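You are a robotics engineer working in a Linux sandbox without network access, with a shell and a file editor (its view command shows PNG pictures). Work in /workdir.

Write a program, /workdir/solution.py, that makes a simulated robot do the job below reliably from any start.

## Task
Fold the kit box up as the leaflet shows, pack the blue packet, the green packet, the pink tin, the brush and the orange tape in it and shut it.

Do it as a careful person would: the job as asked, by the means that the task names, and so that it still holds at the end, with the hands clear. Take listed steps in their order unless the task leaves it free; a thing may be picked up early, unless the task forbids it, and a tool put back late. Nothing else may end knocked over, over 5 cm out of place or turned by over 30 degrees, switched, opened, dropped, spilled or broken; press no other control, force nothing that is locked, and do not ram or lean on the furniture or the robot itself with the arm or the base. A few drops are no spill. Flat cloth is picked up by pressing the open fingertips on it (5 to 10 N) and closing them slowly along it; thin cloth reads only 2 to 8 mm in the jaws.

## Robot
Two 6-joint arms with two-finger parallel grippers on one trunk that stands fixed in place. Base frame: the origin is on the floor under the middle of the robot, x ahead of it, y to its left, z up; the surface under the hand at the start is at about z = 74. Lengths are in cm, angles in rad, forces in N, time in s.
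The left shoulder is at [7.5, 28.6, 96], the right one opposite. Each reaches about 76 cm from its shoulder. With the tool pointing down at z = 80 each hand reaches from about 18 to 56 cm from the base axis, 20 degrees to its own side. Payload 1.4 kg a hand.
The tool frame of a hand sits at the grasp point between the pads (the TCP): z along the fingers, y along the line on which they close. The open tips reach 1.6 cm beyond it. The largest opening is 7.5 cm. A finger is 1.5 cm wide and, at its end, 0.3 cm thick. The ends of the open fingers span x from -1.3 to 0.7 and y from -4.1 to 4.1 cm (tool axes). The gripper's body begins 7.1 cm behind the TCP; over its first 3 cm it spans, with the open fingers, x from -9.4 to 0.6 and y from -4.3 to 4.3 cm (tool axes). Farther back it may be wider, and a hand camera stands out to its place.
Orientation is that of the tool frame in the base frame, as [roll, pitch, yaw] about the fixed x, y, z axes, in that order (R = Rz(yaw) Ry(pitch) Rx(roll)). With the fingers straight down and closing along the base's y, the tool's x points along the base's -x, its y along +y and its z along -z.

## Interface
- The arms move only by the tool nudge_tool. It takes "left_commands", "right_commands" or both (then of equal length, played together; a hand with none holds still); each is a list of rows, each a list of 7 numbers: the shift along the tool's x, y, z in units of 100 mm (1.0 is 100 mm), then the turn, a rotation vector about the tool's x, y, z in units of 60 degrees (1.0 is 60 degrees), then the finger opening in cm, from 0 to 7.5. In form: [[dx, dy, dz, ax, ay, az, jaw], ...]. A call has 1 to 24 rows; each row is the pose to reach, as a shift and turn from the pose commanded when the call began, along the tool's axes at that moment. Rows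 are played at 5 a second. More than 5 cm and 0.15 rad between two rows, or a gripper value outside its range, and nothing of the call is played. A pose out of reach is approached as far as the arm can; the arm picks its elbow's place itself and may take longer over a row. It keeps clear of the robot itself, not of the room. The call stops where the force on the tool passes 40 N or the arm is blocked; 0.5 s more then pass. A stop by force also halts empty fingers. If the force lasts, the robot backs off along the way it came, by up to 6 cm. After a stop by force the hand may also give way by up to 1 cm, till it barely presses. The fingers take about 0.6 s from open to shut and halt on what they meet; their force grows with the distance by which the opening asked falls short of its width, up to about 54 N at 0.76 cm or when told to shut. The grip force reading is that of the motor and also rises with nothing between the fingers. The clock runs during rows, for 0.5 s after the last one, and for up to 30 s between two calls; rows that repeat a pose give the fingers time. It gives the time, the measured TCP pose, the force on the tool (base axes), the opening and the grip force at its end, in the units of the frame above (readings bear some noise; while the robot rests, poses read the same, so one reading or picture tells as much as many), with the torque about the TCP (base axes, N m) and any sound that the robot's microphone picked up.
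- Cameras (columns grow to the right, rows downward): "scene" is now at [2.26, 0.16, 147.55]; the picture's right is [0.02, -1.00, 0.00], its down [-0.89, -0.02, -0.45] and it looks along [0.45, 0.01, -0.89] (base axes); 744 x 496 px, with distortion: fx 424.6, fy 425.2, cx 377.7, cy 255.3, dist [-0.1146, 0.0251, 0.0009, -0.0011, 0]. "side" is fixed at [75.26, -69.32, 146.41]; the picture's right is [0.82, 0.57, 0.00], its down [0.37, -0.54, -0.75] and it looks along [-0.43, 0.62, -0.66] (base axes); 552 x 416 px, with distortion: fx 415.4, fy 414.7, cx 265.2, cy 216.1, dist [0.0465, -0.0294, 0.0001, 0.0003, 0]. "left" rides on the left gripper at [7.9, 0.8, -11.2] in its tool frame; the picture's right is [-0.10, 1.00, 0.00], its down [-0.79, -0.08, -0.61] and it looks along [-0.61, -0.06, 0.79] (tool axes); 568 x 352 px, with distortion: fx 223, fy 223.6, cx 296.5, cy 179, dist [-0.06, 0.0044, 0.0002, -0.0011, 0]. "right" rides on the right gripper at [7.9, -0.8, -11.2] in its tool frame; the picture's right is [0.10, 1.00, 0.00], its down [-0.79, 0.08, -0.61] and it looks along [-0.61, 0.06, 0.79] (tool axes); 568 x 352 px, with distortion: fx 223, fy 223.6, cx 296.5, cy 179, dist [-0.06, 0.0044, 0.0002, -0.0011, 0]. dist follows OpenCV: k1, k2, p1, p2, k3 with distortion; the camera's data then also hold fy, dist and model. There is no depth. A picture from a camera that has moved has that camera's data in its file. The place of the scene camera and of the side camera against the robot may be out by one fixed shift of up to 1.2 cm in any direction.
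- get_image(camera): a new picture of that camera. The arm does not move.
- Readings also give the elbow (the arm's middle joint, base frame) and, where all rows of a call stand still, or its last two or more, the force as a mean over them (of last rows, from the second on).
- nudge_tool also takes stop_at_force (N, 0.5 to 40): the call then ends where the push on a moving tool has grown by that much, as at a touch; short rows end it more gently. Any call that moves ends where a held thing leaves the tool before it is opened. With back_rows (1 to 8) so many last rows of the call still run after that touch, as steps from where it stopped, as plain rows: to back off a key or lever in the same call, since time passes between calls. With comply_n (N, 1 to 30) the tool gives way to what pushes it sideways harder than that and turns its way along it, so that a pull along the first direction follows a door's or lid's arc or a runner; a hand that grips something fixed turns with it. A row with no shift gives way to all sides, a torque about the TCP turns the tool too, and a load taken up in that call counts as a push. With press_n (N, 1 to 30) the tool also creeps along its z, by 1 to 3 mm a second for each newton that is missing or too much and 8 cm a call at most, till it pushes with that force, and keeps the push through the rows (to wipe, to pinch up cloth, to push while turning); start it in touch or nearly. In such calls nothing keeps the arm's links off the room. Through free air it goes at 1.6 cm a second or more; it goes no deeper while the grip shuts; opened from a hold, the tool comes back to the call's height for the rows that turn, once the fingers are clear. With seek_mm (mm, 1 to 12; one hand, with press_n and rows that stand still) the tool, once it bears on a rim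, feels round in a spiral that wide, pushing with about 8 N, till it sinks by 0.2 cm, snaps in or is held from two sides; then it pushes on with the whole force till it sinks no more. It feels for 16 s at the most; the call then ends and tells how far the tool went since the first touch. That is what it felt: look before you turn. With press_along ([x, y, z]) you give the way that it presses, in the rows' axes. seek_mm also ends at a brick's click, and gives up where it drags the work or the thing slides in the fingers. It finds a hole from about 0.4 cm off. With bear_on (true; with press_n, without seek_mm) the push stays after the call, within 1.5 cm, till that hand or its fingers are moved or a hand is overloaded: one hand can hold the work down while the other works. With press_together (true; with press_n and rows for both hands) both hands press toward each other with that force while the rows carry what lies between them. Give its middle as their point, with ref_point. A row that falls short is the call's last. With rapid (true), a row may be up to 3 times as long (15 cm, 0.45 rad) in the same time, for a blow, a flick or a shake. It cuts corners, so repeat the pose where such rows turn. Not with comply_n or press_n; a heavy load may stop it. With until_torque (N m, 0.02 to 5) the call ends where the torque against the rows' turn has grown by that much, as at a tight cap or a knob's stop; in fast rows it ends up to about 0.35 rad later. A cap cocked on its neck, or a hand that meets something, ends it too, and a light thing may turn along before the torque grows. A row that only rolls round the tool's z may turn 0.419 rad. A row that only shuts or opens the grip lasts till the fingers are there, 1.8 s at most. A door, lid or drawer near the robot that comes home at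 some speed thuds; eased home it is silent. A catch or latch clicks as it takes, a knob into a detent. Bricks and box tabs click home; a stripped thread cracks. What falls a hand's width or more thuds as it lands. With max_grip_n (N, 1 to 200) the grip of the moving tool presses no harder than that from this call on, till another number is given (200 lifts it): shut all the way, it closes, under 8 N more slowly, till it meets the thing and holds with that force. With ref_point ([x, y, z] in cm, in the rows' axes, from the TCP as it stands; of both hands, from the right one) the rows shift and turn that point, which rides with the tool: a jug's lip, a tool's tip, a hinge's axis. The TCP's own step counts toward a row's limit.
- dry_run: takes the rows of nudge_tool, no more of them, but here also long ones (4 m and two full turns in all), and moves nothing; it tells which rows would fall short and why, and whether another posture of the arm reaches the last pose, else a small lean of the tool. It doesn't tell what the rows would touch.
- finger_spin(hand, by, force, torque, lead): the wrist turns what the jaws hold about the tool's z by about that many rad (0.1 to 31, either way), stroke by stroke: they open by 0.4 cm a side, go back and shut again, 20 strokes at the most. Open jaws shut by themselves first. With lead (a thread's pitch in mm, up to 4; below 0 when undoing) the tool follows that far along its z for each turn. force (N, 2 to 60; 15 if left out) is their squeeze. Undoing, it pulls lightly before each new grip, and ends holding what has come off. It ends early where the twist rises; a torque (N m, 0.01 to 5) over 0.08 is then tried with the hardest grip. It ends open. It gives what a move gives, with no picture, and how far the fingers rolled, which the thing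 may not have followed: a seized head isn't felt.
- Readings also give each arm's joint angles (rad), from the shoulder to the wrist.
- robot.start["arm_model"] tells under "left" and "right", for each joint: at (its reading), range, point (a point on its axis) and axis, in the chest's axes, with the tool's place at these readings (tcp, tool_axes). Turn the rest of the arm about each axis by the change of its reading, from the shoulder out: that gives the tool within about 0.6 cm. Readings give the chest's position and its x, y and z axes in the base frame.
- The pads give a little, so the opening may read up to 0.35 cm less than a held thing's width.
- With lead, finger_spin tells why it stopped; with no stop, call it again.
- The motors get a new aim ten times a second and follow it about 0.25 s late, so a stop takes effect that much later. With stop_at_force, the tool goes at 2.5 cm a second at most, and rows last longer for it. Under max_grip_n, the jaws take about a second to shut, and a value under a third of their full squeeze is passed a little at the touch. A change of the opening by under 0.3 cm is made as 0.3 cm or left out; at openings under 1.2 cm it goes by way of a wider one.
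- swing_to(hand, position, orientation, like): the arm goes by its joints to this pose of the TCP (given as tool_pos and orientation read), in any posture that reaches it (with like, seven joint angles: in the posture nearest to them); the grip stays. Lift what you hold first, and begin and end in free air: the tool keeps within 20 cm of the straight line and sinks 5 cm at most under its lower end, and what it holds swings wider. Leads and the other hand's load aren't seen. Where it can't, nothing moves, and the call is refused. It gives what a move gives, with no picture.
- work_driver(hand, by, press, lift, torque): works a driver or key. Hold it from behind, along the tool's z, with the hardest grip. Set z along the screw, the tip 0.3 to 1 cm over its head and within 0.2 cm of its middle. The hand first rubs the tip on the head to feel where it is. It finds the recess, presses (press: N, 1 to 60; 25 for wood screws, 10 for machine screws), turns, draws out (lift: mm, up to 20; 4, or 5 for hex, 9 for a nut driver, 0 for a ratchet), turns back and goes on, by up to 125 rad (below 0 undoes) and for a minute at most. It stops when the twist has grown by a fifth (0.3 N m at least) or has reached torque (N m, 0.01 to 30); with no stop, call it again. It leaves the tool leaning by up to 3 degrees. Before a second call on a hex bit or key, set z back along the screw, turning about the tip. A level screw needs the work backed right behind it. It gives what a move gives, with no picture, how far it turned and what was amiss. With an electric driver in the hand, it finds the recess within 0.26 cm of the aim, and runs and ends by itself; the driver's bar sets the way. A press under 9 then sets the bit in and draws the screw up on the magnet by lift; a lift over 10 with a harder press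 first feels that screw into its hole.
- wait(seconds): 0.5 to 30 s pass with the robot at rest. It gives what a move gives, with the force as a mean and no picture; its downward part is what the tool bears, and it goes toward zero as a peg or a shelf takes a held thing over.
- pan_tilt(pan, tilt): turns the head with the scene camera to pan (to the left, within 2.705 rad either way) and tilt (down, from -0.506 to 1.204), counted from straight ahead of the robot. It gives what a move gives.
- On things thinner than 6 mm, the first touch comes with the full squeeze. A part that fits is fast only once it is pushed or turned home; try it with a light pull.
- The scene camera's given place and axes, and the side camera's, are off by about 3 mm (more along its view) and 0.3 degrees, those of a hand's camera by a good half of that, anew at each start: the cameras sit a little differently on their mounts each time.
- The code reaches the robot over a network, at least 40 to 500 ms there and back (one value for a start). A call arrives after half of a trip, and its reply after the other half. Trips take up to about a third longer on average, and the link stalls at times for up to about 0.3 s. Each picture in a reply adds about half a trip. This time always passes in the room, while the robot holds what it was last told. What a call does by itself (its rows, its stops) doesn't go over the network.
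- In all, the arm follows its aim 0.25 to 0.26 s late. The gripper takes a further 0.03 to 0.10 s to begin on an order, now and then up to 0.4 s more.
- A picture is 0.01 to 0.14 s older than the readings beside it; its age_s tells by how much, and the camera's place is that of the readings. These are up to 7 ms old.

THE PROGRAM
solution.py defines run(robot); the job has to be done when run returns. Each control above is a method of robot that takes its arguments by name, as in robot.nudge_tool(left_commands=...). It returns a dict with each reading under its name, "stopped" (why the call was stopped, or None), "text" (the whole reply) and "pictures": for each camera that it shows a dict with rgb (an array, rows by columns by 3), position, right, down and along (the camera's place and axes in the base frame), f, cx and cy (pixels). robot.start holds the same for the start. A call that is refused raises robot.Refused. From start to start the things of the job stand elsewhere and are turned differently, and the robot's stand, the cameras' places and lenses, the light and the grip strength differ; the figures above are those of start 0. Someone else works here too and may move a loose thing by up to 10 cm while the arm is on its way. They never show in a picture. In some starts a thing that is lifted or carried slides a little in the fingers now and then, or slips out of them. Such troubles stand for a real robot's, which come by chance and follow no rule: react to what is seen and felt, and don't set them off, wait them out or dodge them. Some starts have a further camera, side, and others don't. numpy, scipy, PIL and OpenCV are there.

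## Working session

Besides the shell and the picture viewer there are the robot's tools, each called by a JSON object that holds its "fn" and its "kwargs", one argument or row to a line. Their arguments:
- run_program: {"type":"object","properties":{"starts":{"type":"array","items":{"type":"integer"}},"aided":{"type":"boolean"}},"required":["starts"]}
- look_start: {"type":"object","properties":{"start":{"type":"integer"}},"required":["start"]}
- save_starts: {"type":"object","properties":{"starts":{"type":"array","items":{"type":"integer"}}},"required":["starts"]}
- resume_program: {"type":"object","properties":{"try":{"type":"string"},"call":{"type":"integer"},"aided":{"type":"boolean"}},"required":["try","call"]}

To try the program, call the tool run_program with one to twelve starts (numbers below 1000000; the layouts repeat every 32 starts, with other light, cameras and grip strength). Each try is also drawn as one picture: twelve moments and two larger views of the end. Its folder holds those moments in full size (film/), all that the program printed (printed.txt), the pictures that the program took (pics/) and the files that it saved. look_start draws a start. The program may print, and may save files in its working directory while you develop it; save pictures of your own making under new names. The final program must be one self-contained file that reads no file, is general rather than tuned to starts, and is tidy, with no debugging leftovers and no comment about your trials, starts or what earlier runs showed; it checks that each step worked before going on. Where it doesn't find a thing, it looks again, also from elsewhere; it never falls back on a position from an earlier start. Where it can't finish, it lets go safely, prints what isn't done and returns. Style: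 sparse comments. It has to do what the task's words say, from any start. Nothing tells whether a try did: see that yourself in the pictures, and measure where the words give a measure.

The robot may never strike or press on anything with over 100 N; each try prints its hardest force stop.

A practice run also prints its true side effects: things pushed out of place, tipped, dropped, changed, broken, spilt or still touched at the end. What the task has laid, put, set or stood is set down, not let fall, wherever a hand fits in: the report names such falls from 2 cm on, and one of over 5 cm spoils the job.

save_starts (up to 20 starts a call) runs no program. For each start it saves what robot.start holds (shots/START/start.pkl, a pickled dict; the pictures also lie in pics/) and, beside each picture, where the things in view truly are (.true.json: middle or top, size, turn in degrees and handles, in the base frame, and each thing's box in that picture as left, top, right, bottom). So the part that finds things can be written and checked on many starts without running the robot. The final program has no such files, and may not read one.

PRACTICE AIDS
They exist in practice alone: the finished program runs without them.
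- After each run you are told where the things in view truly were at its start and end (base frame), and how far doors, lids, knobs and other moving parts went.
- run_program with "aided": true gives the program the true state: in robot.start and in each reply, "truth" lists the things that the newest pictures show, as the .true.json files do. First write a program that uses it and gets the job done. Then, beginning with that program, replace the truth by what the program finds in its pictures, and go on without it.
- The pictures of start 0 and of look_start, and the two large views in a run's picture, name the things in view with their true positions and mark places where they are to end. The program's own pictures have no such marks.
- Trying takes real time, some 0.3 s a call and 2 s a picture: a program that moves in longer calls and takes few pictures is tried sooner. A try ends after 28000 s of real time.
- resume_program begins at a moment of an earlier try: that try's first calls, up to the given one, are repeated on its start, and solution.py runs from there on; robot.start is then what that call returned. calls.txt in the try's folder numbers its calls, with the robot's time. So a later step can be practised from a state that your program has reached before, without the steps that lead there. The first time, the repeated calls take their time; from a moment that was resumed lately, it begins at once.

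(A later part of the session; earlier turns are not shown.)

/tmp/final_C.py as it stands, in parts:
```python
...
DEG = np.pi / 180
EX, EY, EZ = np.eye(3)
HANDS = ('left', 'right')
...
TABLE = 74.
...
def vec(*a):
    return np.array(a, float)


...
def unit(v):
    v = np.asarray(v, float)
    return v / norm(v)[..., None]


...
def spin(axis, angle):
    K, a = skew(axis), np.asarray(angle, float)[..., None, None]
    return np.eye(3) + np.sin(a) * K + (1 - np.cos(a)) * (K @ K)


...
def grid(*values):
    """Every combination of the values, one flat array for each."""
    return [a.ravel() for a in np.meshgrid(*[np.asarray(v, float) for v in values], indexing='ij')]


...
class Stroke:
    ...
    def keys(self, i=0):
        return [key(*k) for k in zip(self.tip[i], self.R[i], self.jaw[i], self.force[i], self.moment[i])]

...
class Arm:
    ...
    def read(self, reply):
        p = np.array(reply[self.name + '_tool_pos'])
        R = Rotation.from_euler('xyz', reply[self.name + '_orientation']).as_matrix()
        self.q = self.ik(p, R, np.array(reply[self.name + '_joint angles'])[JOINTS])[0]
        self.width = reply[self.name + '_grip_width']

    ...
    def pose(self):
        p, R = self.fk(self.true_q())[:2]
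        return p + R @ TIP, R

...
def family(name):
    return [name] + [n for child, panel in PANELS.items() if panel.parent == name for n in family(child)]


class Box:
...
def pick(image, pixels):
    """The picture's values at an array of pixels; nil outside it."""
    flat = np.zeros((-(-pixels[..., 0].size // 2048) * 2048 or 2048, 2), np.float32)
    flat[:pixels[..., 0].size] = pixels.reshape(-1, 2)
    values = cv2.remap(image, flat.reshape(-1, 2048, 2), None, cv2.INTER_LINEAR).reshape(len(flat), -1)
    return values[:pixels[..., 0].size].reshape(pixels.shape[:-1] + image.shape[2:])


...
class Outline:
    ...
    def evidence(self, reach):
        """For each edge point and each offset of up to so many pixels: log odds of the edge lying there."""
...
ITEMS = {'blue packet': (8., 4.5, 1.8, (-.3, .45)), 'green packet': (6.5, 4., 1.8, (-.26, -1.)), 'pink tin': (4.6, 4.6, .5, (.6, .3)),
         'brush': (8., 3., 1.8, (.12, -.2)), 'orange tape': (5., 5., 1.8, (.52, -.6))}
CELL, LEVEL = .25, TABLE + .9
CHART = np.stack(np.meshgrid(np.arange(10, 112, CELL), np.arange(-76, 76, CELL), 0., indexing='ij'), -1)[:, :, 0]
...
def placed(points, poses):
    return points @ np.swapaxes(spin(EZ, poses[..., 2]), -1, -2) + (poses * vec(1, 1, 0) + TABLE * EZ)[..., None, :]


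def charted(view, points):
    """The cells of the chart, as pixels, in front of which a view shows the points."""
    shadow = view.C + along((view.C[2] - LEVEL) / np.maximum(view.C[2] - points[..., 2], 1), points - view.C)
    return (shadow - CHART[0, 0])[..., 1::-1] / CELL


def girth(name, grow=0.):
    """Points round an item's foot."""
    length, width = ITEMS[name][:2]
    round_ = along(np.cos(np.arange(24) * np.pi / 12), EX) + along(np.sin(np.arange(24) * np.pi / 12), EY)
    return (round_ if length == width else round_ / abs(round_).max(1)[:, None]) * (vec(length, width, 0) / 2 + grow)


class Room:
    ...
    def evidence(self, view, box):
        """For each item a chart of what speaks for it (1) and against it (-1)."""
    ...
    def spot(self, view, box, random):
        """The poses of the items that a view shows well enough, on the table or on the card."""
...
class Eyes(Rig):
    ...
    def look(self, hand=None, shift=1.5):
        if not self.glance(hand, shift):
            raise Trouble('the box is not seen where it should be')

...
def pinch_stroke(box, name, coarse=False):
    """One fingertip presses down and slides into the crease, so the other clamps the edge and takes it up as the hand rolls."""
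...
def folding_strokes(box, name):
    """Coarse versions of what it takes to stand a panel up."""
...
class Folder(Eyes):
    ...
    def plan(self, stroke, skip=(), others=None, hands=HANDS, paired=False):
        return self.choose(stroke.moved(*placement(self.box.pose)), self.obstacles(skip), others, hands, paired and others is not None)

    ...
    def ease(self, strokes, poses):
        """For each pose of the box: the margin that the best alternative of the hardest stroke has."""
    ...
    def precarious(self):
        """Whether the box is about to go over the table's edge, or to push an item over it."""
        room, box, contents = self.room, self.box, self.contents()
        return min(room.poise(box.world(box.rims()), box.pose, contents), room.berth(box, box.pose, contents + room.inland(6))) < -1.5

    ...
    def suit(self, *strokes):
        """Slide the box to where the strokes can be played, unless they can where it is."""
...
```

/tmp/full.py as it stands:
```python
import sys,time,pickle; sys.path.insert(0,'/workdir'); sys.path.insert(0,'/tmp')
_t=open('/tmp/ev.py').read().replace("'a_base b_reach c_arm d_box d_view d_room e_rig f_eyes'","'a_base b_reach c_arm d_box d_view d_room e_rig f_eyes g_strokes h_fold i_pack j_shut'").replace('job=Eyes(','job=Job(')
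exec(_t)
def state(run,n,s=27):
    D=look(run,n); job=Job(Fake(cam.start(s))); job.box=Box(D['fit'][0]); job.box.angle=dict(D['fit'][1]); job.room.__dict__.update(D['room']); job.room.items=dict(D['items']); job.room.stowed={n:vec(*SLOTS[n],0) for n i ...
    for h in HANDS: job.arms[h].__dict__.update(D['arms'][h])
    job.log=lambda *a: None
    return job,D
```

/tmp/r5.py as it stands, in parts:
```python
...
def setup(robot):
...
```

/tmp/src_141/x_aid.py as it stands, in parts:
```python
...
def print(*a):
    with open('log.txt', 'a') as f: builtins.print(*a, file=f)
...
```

```bash
cd /workdir; grep -l "carry" runs/*/log.txt | sort -t/ -k2 -n | tail -40 | tr '\n' ' '; grep -h "packed" runs/13[0-9]_*/log.txt runs/12[0-9]_*/log.txt | grep -E "blue|green|brush" | sed 's/|.*//' | awk '{print $5,$6,$7,$8,$9,$10}' | sort | awk '{printf "%s; ", $0}' | head -c 5000; echo; grep -h " shut " runs/1[23][0-9]_*/log.txt | cut -c1-150 | tail -30
```

```text
runs/129_start11/log.txt runs/129_start12/log.txt runs/129_start16/log.txt runs/129_start21/log.txt runs/129_start23/log.txt runs/129_start25/log.txt runs/129_start29/log.txt runs/133_start64/log.txt runs/133_start67/log.txt runs/133_start69/log.txt runs/133_start72/log.txt runs/133_start74/log.txt runs/133_start75/log.txt runs/133_start76/log.txt runs/133_start77/log.txt runs/133_start79/log.txt runs/133_start82/log.txt runs/133_start83/log.txt runs/134_start111/log.txt runs/134_start115/log.txt runs/134_start84/log.txt runs/134_start86/log.txt runs/134_start88/log.txt runs/134_start90/log.txt runs/134_start91/log.txt runs/134_start92/log.txt runs/134_start94/log.txt runs/134_start97/log.txt runs/137_start100/log.txt runs/137_start103/log.txt runs/137_start110/log.txt runs/137_start112/log.txt runs/137_start116/log.txt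 runs/137_start125/log.txt runs/137_start126/log.txt runs/137_start127/log.txt runs/137_start93/log.txt runs/137_start95/log.txt runs/137_start98/log.txt runs/137_start99/log.txt blue packet [-3.8 3.3]  ; blue packet [-3.9 3.4]  ; blue packet [-3.9 3.6]  ; blue packet [-4.1 3.7]  ; blue packet [-4.3 3.8]  ; blue packet [-4.7 3.6]  ; blue packet [-5.1 3.9]  ; blue packet [-5.2 2.9]  ; blue packet [-5.2 4. ] ; blue packet [-5.3 3.8]  ; blue packet [-5.5 3.4]  ; blue packet [-5.5 3.6]  ; blue packet [-5.5 3.8]  ; blue packet [-5.5 4. ] ; blue packet [-5.5 4. ] ; blue packet [-5.5 4.5]  ; blue packet [-5.6 3.3]  ; blue packet [-5.6 3.8]  ; blue packet [-5.6 4. ] ; blue packet [-5.6 4. ] ; blue packet [-5.6 4.1]  ; blue packet [-5.6 4.3]  ; blue packet [-5.6 4.3]  ; blue packet [-5.6 4.3]  ; blue packet [-5.6 4.4]  ; blue packet [-5.7 3.6]  ; blue packet [-5.7 3.7]  ; blue packet [-5.7 3.9]  ; blue packet [-5.7 4. ] ; blue packet [-5.7 4.2]  ; blue packet [-5.8 3.6]  ; blue packet [-5.8 3.8]  ; blue packet [-5.8 3.8]  ; blue packet [-5.8 4.2]  ; blue packet [-5.8 4.2]  ; blue packet [-5.8 4.4]  ; blue packet [-5.9 3.9]  ; blue packet [-5.9 4. ] ; blue packet [-5.9 4.2]  ; blue packet [-5.9 4.3]  ; blue packet [-6. 3.7]  ; blue packet [-6. 4.5]  ; brush [-0. 3.3]   ; brush [-0. 3.6]   ; brush [-0. 4.1]   ; brush [-0. 4.6]   ; brush [-0.1 3.5]   ; brush [-0.1 3.7]   ; brush [-0.1 4. ]  ; brush [-0.2 3.5]   ; brush [-0.2 3.7]   ; brush [-0.2 3.9]   ; brush [-0.2 4. ]  ; brush [-0.3 4.1]   ; brush [-0.3 4.2]   ; brush [-0.3 4.5]   ; brush [-0.4 3.5]   ; brush [-0.5 3.3]   ; brush [0. 3.5]   ; brush [0.1 3.6]   ; brush [0.1 4.1]   ; brush [0.1 4.6]   ; brush [0.2 3. ]  ; brush [0.2 3.8]   ; brush [0.2 3.9]   ; brush [0.2 3.9]   ; brush [0.2 3.9]   ; brush [0.2 3.9]   ; brush [0.2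 3.9]   ; brush [0.2 3.9]   ; brush [0.2 3.9]   ; brush [0.2 4. ]  ; brush [0.2 4.3]   ; brush [0.3 3.7]   ; brush [0.3 3.9]   ; brush [0.3 3.9]   ; brush [0.3 3.9]   ; brush [0.3 4.1]   ; brush [0.7 2.9]   ; brush [1. 4.1]   ; brush [1.2 3.8]   ; brush [8.4 7.5]   ; green packet [ 10.4 -25.5] ; green packet [4.3 3.4]  ; green packet [4.3 4.2]  ; green packet [4.4 3.6]  ; green packet [4.4 4.2]  ; green packet [4.4 4.4]  ; green packet [4.4 4.7]  ; green packet [4.5 3.3]  ; green packet [4.5 3.6]  ; green packet [4.5 4. ] ; green packet [4.5 4. ] ; green packet [4.5 4. ] ; green packet [4.5 4.1]  ; green packet [4.5 4.2]  ; green packet [4.5 4.3]  ; green packet [4.6 3.2]  ; green packet [4.6 3.5]  ; green packet [4.6 3.7]  ; green packet [4.6 3.9]  ; green packet [4.6 4. ] ; green packet [4.6 4. ] ; green packet [4.6 4. ] ; green packet [4.6 4.2]  ; green packet [4.6 4.3]  ; green packet [4.6 4.6]  ; green packet [4.6 4.6]  ; green packet [4.6 4.7]  ; green packet [4.6 5.1]  ; green packet [4.7 3.8]  ; green packet [4.7 3.9]  ; green packet [4.7 4.3]  ; green packet [4.8 4. ] ; green packet [4.8 4.1]  ; green packet [4.8 4.1]  ; green packet [4.8 4.2]  ; green packet [4.8 4.9]  ; green packet [4.9 4.6]  ; green packet [5.2 3.8]  ; green packet [5.2 4. ] ; green packet [5.5 4.2]  ; green packet [5.8 4.5]  ; green packet [5.9 2.9]  ; green packet [6. 3.5]  ; green packet [6.3 2.8]  ; 
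checkpoint shut call 777
checkpoint shut call 825
767 1623s shut None | [44. -8.  8.] [-1.   0.5  0.1]  bac 88/87 lid 89/94 fla 58/85
checkpoint shut call 779
773 1811s shut None | [46. -5.  8.] [ 0.1  0.8 -0.2]  bac 89/88 lid 87/94 fla 61/85
checkpoint shut call 786
675 1324s shut None | [ 34.  -7. -11.]   bac 83/87 lid 92/94 fla 69/85
checkpoint shut call 688
657 1367s shut None | [ 42.   4. 176.] [-0.  -0.6  0.5]  bac 92/87 lid 84/94 fla 64/85
checkpoint shut call 670
842 1767s shut None | [ 46. -14.   3.] [ 0.3 -0.2 -0.4]  lid 89/94 fla 59/85 w- 91/90
checkpoint shut call 854
805 1760s shut None | [ 48.   5. 168.] [0.6 0.1 0.3]  bac 87/87 lid 90/93 fla 58/87 s+ 90/90
checkpoint shut call 819
729 1727s shut None | [ 48. -13.   2.] [-0.   0.4  0.1] sh0.66 bac 82/50 lid 105/56 fla 32/70 be+ 88/87
821 1642s shut None | [44. -5.  3.] [-0.9 -0.1  0.3]  bac 83/88 lid 93/94 fla 65/85
checkpoint shut call 834
checkpoint shut call 795
860 1648s shut None | [ 48.   6. 170.]   bac 87/87 lid 90/94 fla 57/85
checkpoint shut call 872
997 2223s shut None | [ 46.   4. 171.]   lid 88/94 fla 60/86 s+ 90/90
checkpoint shut call 1010
694 1387s shut None | [44. -4.  8.] [0.4 0.4 0.5]  top 90/85 lid 86/94 fla 62/85
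checkpoint shut call 707
806 1738s shut None | [43. -5. 10.] [-0.3  0.3 -0.5]  lid 103/94 fla 21/85
checkpoint shut call 825
920 1760s shut None | [ 47.   4. 169.]   bac 88/87 lid 90/94 fla 58/85
checkpoint shut call 934
648 1290s shut None | [43. -2.  7.] [-0.1 -0.6 -0.4]  bac 84/88 lid 92/94 fla 65/85
checkpoint shut call 661
```

```bash
cd /workdir; cat > /tmp/h1.py <<'E'
exec(open('/tmp/full.py').read())
import glob,os
rows=[]
runs=sorted({f.split('/')[-2] for f in glob.glob('/workdir/runs/1[23]*/log.txt') if 'carry' in open(f).read() and glob.glob(f[:-7]+'look*.pkl')})[int(sys.argv[1])::2]
t0=time.time()
for run in runs[::-1]:
    if time.time()-t0>70: break
    L=look(run,0)
    for n,D in sorted(L.items()):
        for name in ITEMS:
            T=D['T'].get(name)
            if not T or D['fresh'].get(name,0)<n-2 or T['centre'][2]<79: continue
            hands=[c for c in D['pics'] if c in HANDS]
            if not hands: continue
            try: job,views=setup(D)
            except Exception as e: print(run,n,e); continue
            view=[v for v in views if v.arm][0]; tip,R=view.arm.pose()
            low=.3+.65*abs(R[2,0]); lift=tip[2]-low-TABLE
            view.C=view.C-lift*EZ
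            got=job.room.spot(view,Box((0,200,0)),job.random).get(name)
            c=vec(*T['centre']); ax=unit(R[:,0]*vec(1,1,0)); nominal=tip-.6*R[:,2]
            print(run,n,name,'true off %.2f dz %.2f'%((c-nominal)@ax, c[2]-lift-TABLE-.9), 'rock %.0f'%(np.arcsin(R[2,0])/DEG), 'none' if got is None else 'est off %.2f err %.2f'%((got-nominal)@ax,(got-c)@ax))
E
(python3 /tmp/h1.py 0 > /tmp/h1a.txt 2>&1 & python3 /tmp/h1.py 1 > /tmp/h1b.txt 2>&1; wait); cat /tmp/h1a.txt /tmp/h1b.txt | sort -k3,3 | cut -c1-110 | head -150
```

```text
                                                                        ~~~~~~~~~~~~~~~^^^^^^^^^^^^
                                                                        ~~~~~~~~~~~~~~~^^^^^^^^^^^^
                                   ~~~~~~~~~~~~^^^^^^
                                   ~~~~~~~~~~~~^^^^^^
                       ~~~~~~~~~~~~~^^^^^^^^^^^
                       ~~~~~~~~~~~~~^^^^^^^^^^^
        ~~~~~~~~~~~~~^^^^^^^^^^^^^^^^^^^^^^^^^^^^^^^^
        ~~~~~~~~~~~~~^^^^^^^^^^^^^^^^^^^^^^^^^^^^^^^^
    got=job.room.spot(view,Box((0,200,0)),job.random).get(name)
    got=job.room.spot(view,Box((0,200,0)),job.random).get(name)
    return np.where((norm((CHART - self.handled[name])[..., :2]) < 20) & (self.rim_gap(CHART) > 1), .7, -1)
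    return np.where((norm((CHART - self.handled[name])[..., :2]) < 20) & (self.rim_gap(CHART) > 1), .7, -1)
    signs['pink tin'] = np.maximum(signs['pink tin'], np.minimum(metal, self.overturned('pink tin')))
    signs['pink tin'] = np.maximum(signs['pink tin'], np.minimum(metal, self.overturned('pink tin')))
137_start98 607 blue packet true off 0.06 dz -0.19 rock -24 none
137_start99 525 blue packet true off -0.64 dz -0.25 rock -24 none
137_start98 623 green packet true off 0.08 dz 0.08 rock -24 none
137_start99 539 green packet true off -0.60 dz 0.11 rock -24 none
  File "/tmp/built.py", line 703, in overturned
  File "/tmp/built.py", line 703, in overturned
  File "/tmp/built.py", line 736, in evidence
  File "/tmp/built.py", line 736, in evidence
  File "/tmp/built.py", line 747, in spot
  File "/tmp/built.py", line 747, in spot
  File "/tmp/h1.py", line 20, in <module>
  File "/tmp/h1.py", line 20, in <module>
TypeError: 'set' object is not subscriptable
TypeError: 'set' object is not subscriptable
Traceback (most recent call last):
Traceback (most recent call last):
```

```bash
cd /workdir; cat > /tmp/h1.py <<'E'
exec(open('/tmp/full.py').read())
import glob,os
def hanging(job,view,name,pose):
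    signs=job.room.evidence(view,Box((0,200,0)))[name]
    points=np.array([[girth(name,grow)+z*EZ for z in (0,1.8)] for grow in (-1,-.45,.45,.9)])
    steps=np.array(grid(np.arange(-3,3.01,.1),np.arange(-.6,.61,.2),[0])).T
    poses=pose+steps@spin(EZ,pose[2]).T
    seen=pick(signs,charted(view,placed(points.reshape(-1,3),poses))).reshape(-1,*points.shape[:-1]).min(2)
    i,o=seen[:,:2].mean((1,2)),-seen[:,2:].mean((1,2)); k=(3*i+2*o).argmax()
    return poses[k],i[k],o[k],signs
runs=sorted({f.split('/')[-2] for f in glob.glob('/workdir/runs/1[23]*/log.txt') if 'carry' in open(f).read() and glob.glob(f[:-7]+'look*.pkl')})[int(sys.argv[1])::2]
t0=time.time(); ims=[]
for run in runs[::-1]:
    if time.time()-t0>40: break
    L=look(run,0)
    for n,D in sorted(L.items()):
        for name in list(ITEMS)[:2]:
            T=D['T'].get(name)
            if not T or D['fresh'].get(name,0)<n-2 or T['centre'][2]<79: continue
            hands=[c for c in D['pics'] if c in HANDS]
            if not hands: continue
            job,views=setup(D); job.room.handled={}; job.room.stowed={}
            view=[v for v in views if v.arm][0]; tip,R=view.arm.pose()
            low=.3+.65*abs(R[2,0]); lift=tip[2]-low-TABLE
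            view.C=view.C-lift*EZ
            c=vec(*T['centre']); ax=unit(R[:,0]*vec(1,1,0)); nominal=tip-.6*R[:,2]
            got,i,o,signs=hanging(job,view,name,vec(*nominal[:2],np.arctan2(ax[1],ax[0])))
            print(run,n,name[:5],'true off %.2f dz %.2f'%((c-nominal)@ax, c[2]-lift-TABLE-.9), 'rock %.0f'%(np.arcsin(R[2,0])/DEG), 'est off %.2f err %.2f in %.2f out %.2f'%((got-nominal)@ax,(got-c)@ax,i,o))
            a,b=((nominal-CHART[0,0])[:2]/CELL).astype(int); ims.append(cv2.resize(np.uint8(127+127*signs[a-40:a+40,b-40:b+40]),(240,240)))
cv2.imwrite('/workdir/v/h%s.png'%sys.argv[1],np.vstack([np.hstack(ims[k:k+6]) for k in range(0,len(ims)-5,6)][:3]))
E
(python3 /tmp/h1.py 0 > /tmp/h1a.txt 2>&1 & python3 /tmp/h1.py 1 > /tmp/h1b.txt 2>&1; wait); cat /tmp/h1a.txt /tmp/h1b.txt | sort -k3,3 | cut -c1-110 | head -150
```

```text
122_start34 646 blue  true off -0.24 dz 0.12 rock -24 est off -0.20 err 0.04 in 0.27 out 0.56
122_start39 586 blue  true off 0.98 dz 0.01 rock -12 est off -0.20 err -1.18 in 0.36 out 0.59
122_start41 579 blue  true off -0.39 dz 0.37 rock -11 est off -0.20 err 0.19 in 0.34 out 0.63
122_start46 659 blue  true off 0.65 dz 0.19 rock -12 est off -0.30 err -0.95 in 0.36 out 0.60
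122_start48 763 blue  true off -0.76 dz 0.11 rock -24 est off 0.00 err 0.76 in 0.32 out 0.57
122_start49 638 blue  true off -0.43 dz 0.02 rock -10 est off -0.10 err 0.33 in 0.36 out 0.47
122_start61 662 blue  true off 0.32 dz -0.53 rock -12 est off -0.20 err -0.52 in 0.35 out 0.63
122_start63 592 blue  true off -0.29 dz 0.12 rock -12 est off -0.50 err -0.21 in 0.32 out 0.57
129_start12 62 blue  true off 0.29 dz -0.38 rock -12 est off 0.00 err -0.29 in 0.27 out 0.73
133_start64 525 blue  true off 0.03 dz -0.06 rock -12 est off -0.20 err -0.23 in 0.34 out 0.63
133_start67 620 blue  true off -0.25 dz -0.18 rock -23 est off -0.20 err 0.05 in 0.25 out 0.62
133_start69 613 blue  true off 0.10 dz -0.15 rock -11 est off -0.20 err -0.30 in 0.32 out 0.66
133_start72 629 blue  true off 0.81 dz 0.25 rock -12 est off 0.40 err -0.41 in 0.39 out 0.67
133_start74 575 blue  true off -0.59 dz -0.10 rock -24 est off -0.50 err 0.09 in -0.15 out 0.71
133_start75 517 blue  true off 0.25 dz 0.03 rock -12 est off -0.20 err -0.45 in 0.35 out 0.61
133_start76 700 blue  true off -0.06 dz 0.06 rock -12 est off 0.20 err 0.26 in 0.35 out 0.69
133_start77 535 blue  true off 0.31 dz -0.55 rock -23 est off 0.70 err 0.39 in 0.17 out 0.76
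133_start79 619 blue  true off 0.09 dz -0.26 rock -12 est off 0.00 err -0.09 in 0.34 out 0.66
133_start82 563 blue  true off 0.62 dz -0.26 rock -12 est off 0.30 err -0.32 in 0.26 out 0.74
133_start83 568 blue  true off -0.63 dz 0.31 rock -11 est off -0.40 err 0.23 in 0.34 out 0.60
134_start111 549 blue  true off -0.22 dz -0.16 rock -12 est off -0.10 err 0.12 in 0.33 out 0.62
134_start115 730 blue  true off -0.25 dz -0.14 rock -23 est off -0.60 err -0.35 in 0.22 out 0.64
134_start84 625 blue  true off -0.28 dz 0.18 rock -44 est off 1.20 err 1.48 in 0.06 out 0.53
134_start86 626 blue  true off 0.31 dz 0.20 rock -12 est off -0.60 err -0.91 in 0.31 out 0.59
134_start88 686 blue  true off -0.57 dz -0.01 rock -12 est off -0.80 err -0.23 in 0.26 out 0.59
134_start90 615 blue  true off 0.13 dz -0.08 rock -12 est off -0.40 err -0.53 in 0.33 out 0.61
134_start91 626 blue  true off 0.35 dz -0.21 rock -12 est off 0.10 err -0.25 in 0.34 out 0.71
134_start92 553 blue  true off 0.21 dz 0.40 rock -11 est off -0.10 err -0.31 in 0.36 out 0.53
134_start94 537 blue  true off -0.29 dz -0.17 rock -12 est off -0.20 err 0.09 in 0.33 out 0.65
134_start97 605 blue  true off -0.51 dz -0.05 rock -12 est off 0.00 err 0.51 in 0.39 out 0.58
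137_start100 661 blue  true off -0.26 dz -0.26 rock -34 est off 0.40 err 0.66 in 0.03 out 0.76
137_start103 584 blue  true off 0.74 dz -0.10 rock -12 est off -0.10 err -0.84 in 0.35 out 0.62
137_start110 677 blue  true off 0.40 dz -0.03 rock -12 est off -0.10 err -0.50 in 0.37 out 0.64
137_start112 606 blue  true off -0.79 dz 0.14 rock -12 est off -0.20 err 0.59 in 0.34 out 0.56
137_start116 719 blue  true off 0.14 dz 0.10 rock -33 est off -0.10 err -0.24 in 0.09 out 0.65
137_start125 866 blue  true off -0.01 dz -0.43 rock -23 est off -0.70 err -0.69 in 0.13 out 0.61
137_start126 571 blue  true off 0.08 dz -0.01 rock -12 est off -0.20 err -0.28 in 0.35 out 0.60
137_start127 658 blue  true off -0.10 dz 0.20 rock -12 est off -0.30 err -0.20 in 0.33 out 0.59
137_start93 747 blue  true off 0.52 dz 0.10 rock -24 est off -0.50 err -1.02 in 0.20 out 0.48
137_start95 544 blue  true off 0.12 dz -0.07 rock -12 est off 0.00 err -0.12 in 0.35 out 0.62
137_start98 607 blue  true off 0.06 dz -0.19 rock -24 est off -0.80 err -0.86 in -0.18 out 0.65
137_start99 525 blue  true off -0.64 dz -0.25 rock -24 est off 0.10 err 0.74 in 0.25 out 0.65
122_start34 662 green true off -0.52 dz 0.15 rock -24 est off 2.20 err 2.72 in 0.02 out 0.91
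122_start39 610 green true off 0.65 dz -0.64 rock -25 est off -0.20 err -0.85 in -0.45 out 0.87
122_start41 593 green true off -0.26 dz 0.26 rock 12 est off -0.60 err -0.34 in 0.90 out 0.85
122_start46 684 green true off 0.12 dz 0.22 rock -24 est off 2.10 err 1.98 in 0.07 out 0.89
122_start48 803 green true off -0.86 dz 0.34 rock -24 est off -0.50 err 0.36 in 0.11 out 0.82
122_start49 652 green true off -0.25 dz 0.07 rock -24 est off 2.40 err 2.65 in 0.10 out 0.93
122_start61 686 green true off 0.35 dz -0.72 rock -13 est off -0.10 err -0.45 in 0.92 out 0.83
122_start63 608 green true off -0.19 dz 0.19 rock -24 est off -0.30 err -0.11 in 0.05 out 0.85
129_start16 72 green true off -0.60 dz -0.09 rock -24 est off 0.10 err 0.70 in 0.49 out 0.90
129_start23 62 green true off -1.36 dz 0.05 rock -24 est off -0.10 err 1.26 in 0.69 out 0.89
133_start64 541 green true off -0.23 dz 0.14 rock -12 est off -0.30 err -0.07 in 0.95 out 0.83
133_start67 634 green true off -0.29 dz 0.20 rock -24 est off 2.70 err 2.99 in 0.06 out 0.93
133_start69 627 green true off -0.40 dz 0.16 rock -13 est off 0.20 err 0.60 in 0.90 out 0.86
133_start72 645 green true off -0.12 dz -0.24 rock -12 est off 0.30 err 0.42 in 0.75 out 0.88
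133_start74 589 green true off 0.18 dz 0.46 rock -24 est off 1.10 err 0.92 in 0.30 out 0.88
133_start75 532 green true off 0.31 dz -0.13 rock -24 est off -0.80 err -1.11 in -0.40 out 0.84
133_start76 714 green true off -0.16 dz 0.50 rock -24 est off 2.30 err 2.46 in 0.18 out 0.90
133_start77 552 green true off -0.61 dz 0.36 rock -13 est off -0.70 err -0.09 in 0.93 out 0.82
133_start79 634 green true off 0.27 dz -0.25 rock -12 est off -0.20 err -0.47 in 0.93 out 0.82
133_start82 577 green true off 0.59 dz 0.60 rock -24 est off 0.20 err -0.39 in 0.24 out 0.87
133_start83 584 green true off -0.45 dz -0.26 rock -12 est off 0.20 err 0.65 in 0.91 out 0.85
134_start111 564 green true off 0.08 dz 0.02 rock -12 est off 0.00 err -0.08 in 0.94 out 0.83
134_start115 745 green true off 0.05 dz -0.32 rock -12 est off 0.20 err 0.15 in 0.86 out 0.86
134_start84 641 green true off 0.06 dz -0.44 rock -34 est off 0.60 err 0.54 in -0.30 out 0.91
134_start86 640 green true off 0.46 dz 0.36 rock -24 est off 0.30 err -0.16 in 0.28 out 0.88
134_start88 700 green true off -0.12 dz -0.22 rock -11 est off -0.40 err -0.28 in 0.93 out 0.83
134_start90 630 green true off -0.10 dz 0.07 rock 12 est off 0.30 err 0.40 in 0.94 out 0.87
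134_start91 641 green true off -0.51 dz 0.46 rock 12 est off -0.40 err 0.11 in 0.96 out 0.81
134_start92 567 green true off -0.10 dz 0.25 rock -12 est off -0.50 err -0.40 in 0.96 out 0.80
134_start94 552 green true off -0.12 dz -0.06 rock -11 est off -0.10 err 0.02 in 0.81 out 0.76
134_start97 622 green true off -0.56 dz -0.17 rock -24 est off 2.10 err 2.66 in 0.19 out 0.89
137_start100 675 green true off 0.47 dz 0.23 rock -25 est off 2.30 err 1.83 in 0.18 out 0.87
137_start103 601 green true off 0.37 dz -0.07 rock -34 est off -0.30 err -0.67 in -0.46 out 0.86
137_start110 703 green true off -0.12 dz 0.01 rock -24 est off 2.50 err 2.62 in -0.00 out 0.91
137_start112 656 green true off -0.94 dz 0.17 rock -22 est off -0.10 err 0.84 in 0.74 out 0.85
137_start116 735 green true off 0.10 dz -0.41 rock -24 est off 2.20 err 2.10 in 0.19 out 0.91
137_start125 880 green true off -1.27 dz -0.38 rock -11 est off -0.90 err 0.37 in 0.85 out 0.80
137_start126 586 green true off 0.03 dz -0.04 rock -25 est off 3.00 err 2.97 in -0.03 out 0.94
137_start127 699 green true off 0.16 dz 0.38 rock 12 est off 0.20 err 0.04 in 0.95 out 0.84
137_start93 761 green true off -0.82 dz 0.05 rock -11 est off -1.20 err -0.38 in 0.93 out 0.79
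137_start95 560 green true off -0.24 dz 0.21 rock -24 est off 0.00 err 0.24 in -0.12 out 0.86
137_start98 623 green true off 0.08 dz 0.08 rock -24 est off 2.20 err 2.12 in 0.02 out 0.91
137_start99 539 green true off -0.60 dz 0.11 rock -24 est off 0.40 err 1.00 in 0.06 out 0.89
```

View /workdir/v/h0.png

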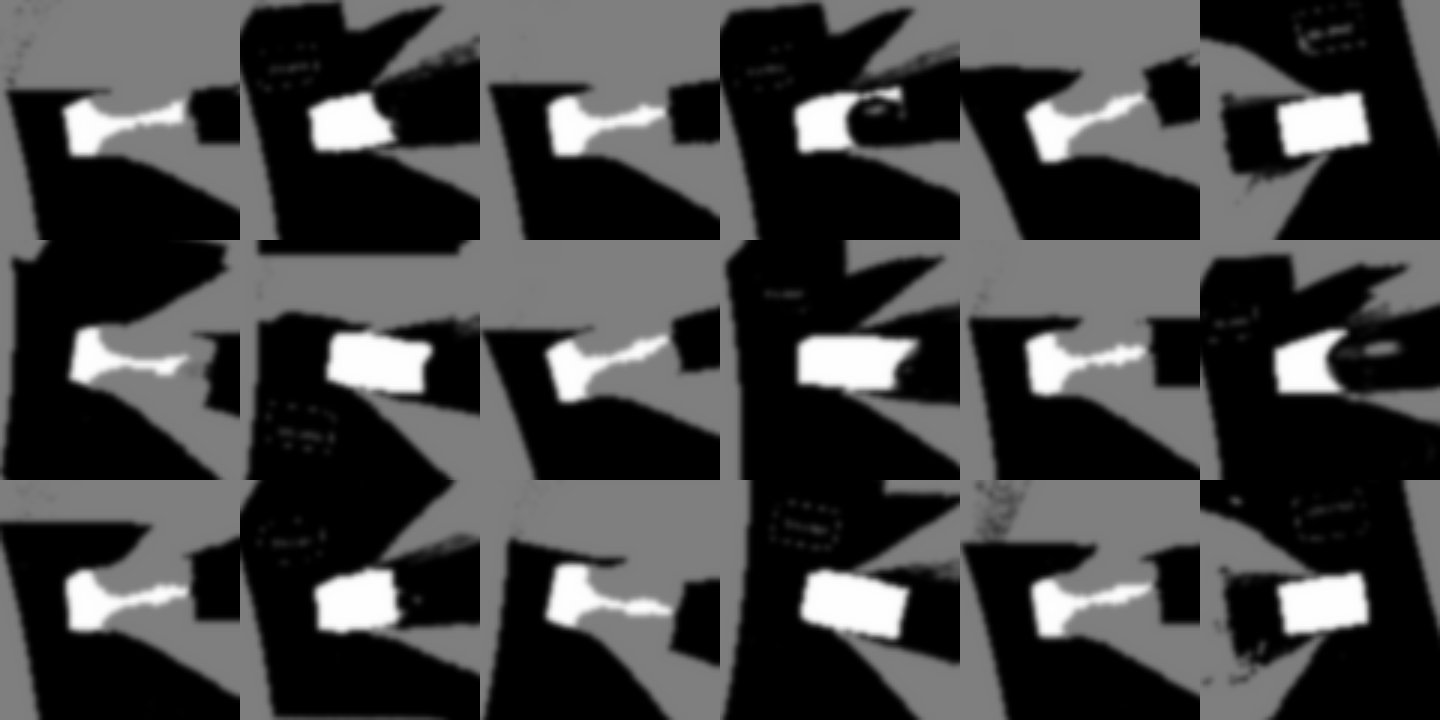

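View /workdir/runs/146_start188/film.png

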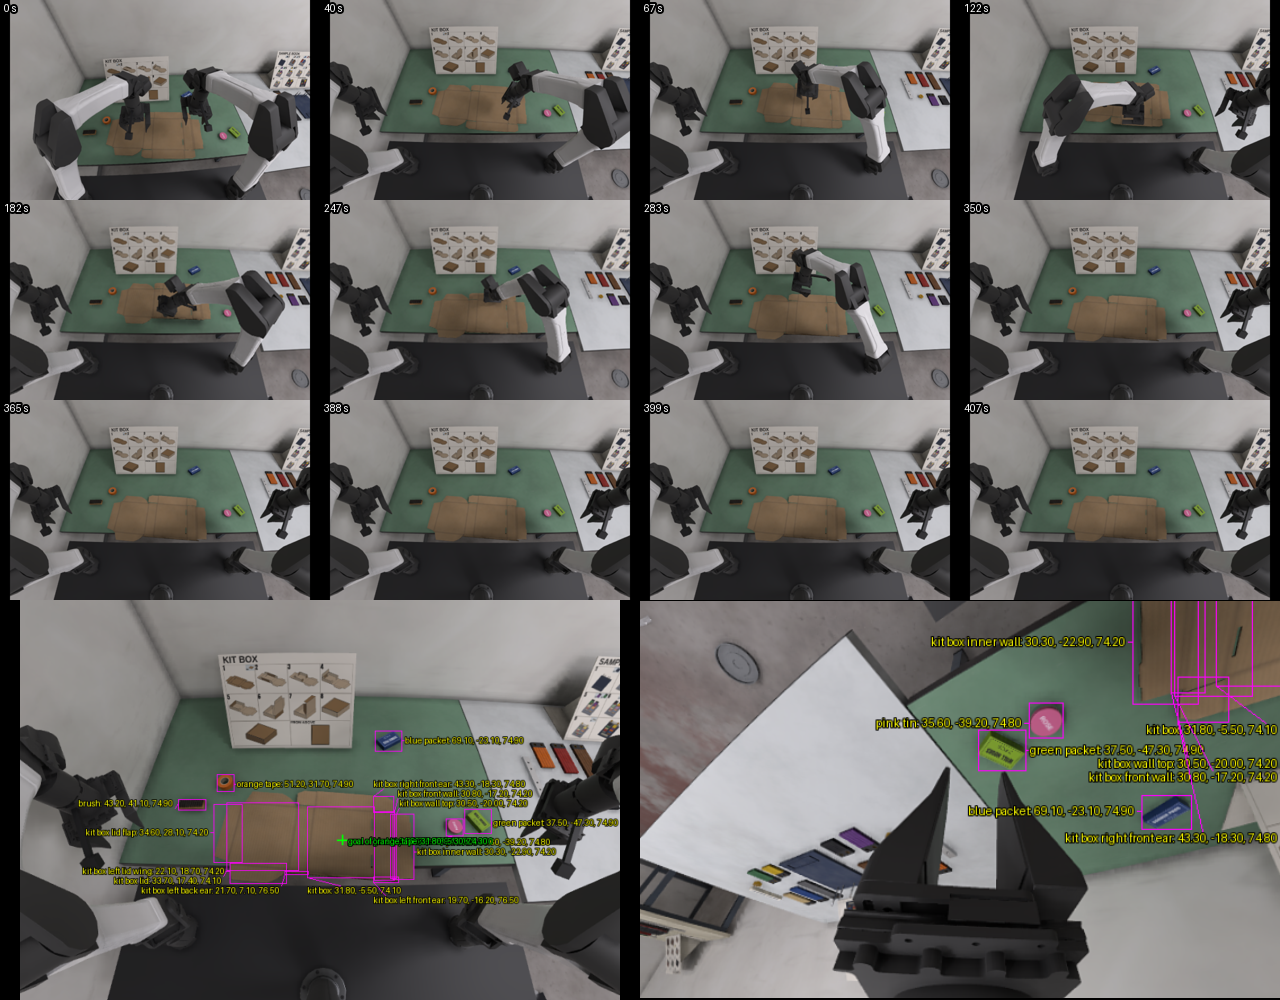

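```bash
cd /workdir; ls runs/146_start188/pics | grep png | sort -n | tail -75 | tr '\n' ' '; ls -d runs/1[23]*start{28,60,92,124} 2>/dev/null; grep -n "slide\|pinch\|roll" runs/134_start92/log.txt | head -12 | cut -c1-170
```

```text
017_scene.png 018_left.png 020_scene.png 021_left.png 023_scene.png 024_left.png 028_scene.png 029_right.png 031_scene.png 032_right.png 035_scene.png 036_right.png 038_scene.png 039_right.png 041_scene.png 042_right.png 044_scene.png 045_right.png 047_scene.png 048_right.png 054_scene.png 055_right.png 058_scene.png 059_right.png 072_scene.png 076_scene.png 077_left.png 089_scene.png 090_left.png 092_scene.png 093_left.png 104_scene.png 105_left.png 111_scene.png 112_right.png 125_scene.png 126_right.png 128_scene.png 129_right.png 136_scene.png 137_right.png 139_scene.png 140_right.png 151_scene.png 152_right.png 154_scene.png 155_right.png 165_scene.png 166_right.png 168_scene.png 169_right.png 179_scene.png 180_right.png 183_scene.png 184_left.png 194_scene.png 195_left.png 198_scene.png 199_right.png 212_scene.png 213_scene.png 214_scene.png 215_scene.png 216_scene.png 217_scene.png 218_scene.png 219_scene.png 220_scene.png 221_scene.png 222_scene.png 223_scene.png 224_scene.png 225_scene.png 226_scene.png 227_scene.png runs/134_start92
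3:52 67s slide r m6.1 [40.5 -6.6 -0.1] [42.5 -9.6 -0.1] | [42. -8. -4.]   
4:65 98s pinch r m0.6 side- [37.] | [41. -9. -5.]   s- 10/12
5:78 126s pinch r m0.6 side- [37.] | [41. -9. -5.]   s- 22/23
6:91 154s pinch r m0.6 side- [37.] | [40. -9. -4.]   s- 31/32
7:102 173s roll r m1.8 side- [145.] | [40. -9. -4.]   s- 74/74
8:113 190s slide r m6.5 [39.8 -8.8 -0.1] [37.8 -8.8 -0.2] | [ 38.  -9. -12.]   
9:126 219s pinch r m0.1 side+ [42.] | [ 38.  -9. -11.]   s+ 6/4
10:139 248s pinch r m0.1 side+ [42.] | [ 38.  -9. -10.]   s+ 20/19
11:152 276s pinch r m0.1 side+ [42.] | [ 38.  -9. -10.]   s+ 20/28
12:165 304s pinch r m0.3 side+ [42.] | [39. -9. -9.] [0.1 0.3 0.7]  s+ 45/52
13:176 321s roll r m1.9 side+ [151.] | [ 39.  -9. -12.]   s+ 72/75 fe+ 0/-5 be+ 0/-5
17:221 422s pinch r m0.6 inner [37.] | [ 39.  -9. -12.]   top 12/-1 inn 13/14
```

```bash
cd /workdir; cat > /tmp/t10.py <<'E'
exec(open('/tmp/full.py').read())
np.set_printoptions(precision=2,suppress=True)
class Stop(Exception): pass
L=sorted(look('134_start92',0)); n=[k for k in L if k>=102][0]
for x,y,yaw,sm,sp in ((31.8,-5.5,-5,72,15),(31.8,-5.5,-5,62,15),(30,-5.5,-5,72,15),(33,-3,5,72,25)):
    job,D=state('134_start92',n); job.box.pose=vec(x,y,yaw*DEG); job.box.angle.update({'side-':sm,'side+':sp})
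    cnt=[0]; S=job.sliding
    def sl(*g): cnt[0]+=1; job.g=g; return S(*g)
    job.sliding=sl
    def ap(make,skip,plan): print('tried',cnt[0],plan.hand,'margin %.1f'%plan.margin,job.box.pose,job.g,plan.keys[1][0],plan.keys[1][1][:,2]); raise Stop
    job.approach=ap; job.release=lambda:None
    t=time.time(); print('near',job.room.near,'precarious',job.precarious(),'ease',job.ease(folding_strokes(job.box,'side+'),job.box.pose[None]), 'pinch',job.plan(pinch_stroke(job.box,'side+'),family('side+')).margin)
    for cr in (False,True):
        job.cramped=cr; cnt[0]=0
        try: job.suit(*folding_strokes(job.box,'side+')); print('no slide')
        except Stop: pass
    print('%.1fs'%(time.time()-t))
E
python3 /tmp/t10.py
```

```text
near 23.5 precarious False ease [2.3] pinch 0.09197330852578678
no slide
tried 30 right margin -3.8 [31.8  -5.5  -0.09] (array([29.8 , -5.5 , -0.37]),) [21.64  0.41 76.91] [ 0.14 -0.27 -0.95]
4.2s
near 23.5 precarious False ease [2.3] pinch 0.09197330852578678
no slide
tried 30 right margin -4.8 [31.8  -5.5  -0.09] (array([ 33.8 , -11.5 ,  -0.09]),) [21.4   0.43 76.85] [ 0.18 -0.52 -0.84]
4.3s
near 23.5 precarious False ease [2.3] pinch 0.09197330852578678
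no slide
tried 30 right margin -6.6 [30.   -5.5  -0.09] (array([32.  , -5.5 , -0.23]),) [19.84  0.41 76.91] [ 0.11 -0.51 -0.85]
4.2s
near 23.5 precarious False ease [2.3] pinch 0.09197330852578456
no slide
tried 3 right margin -0.6 [33.   -3.    0.09] (array([35.  , -6.  ,  0.23]),) [22.84 -8.91 76.91] [ 0.11  0.51 -0.85]
3.7s
```

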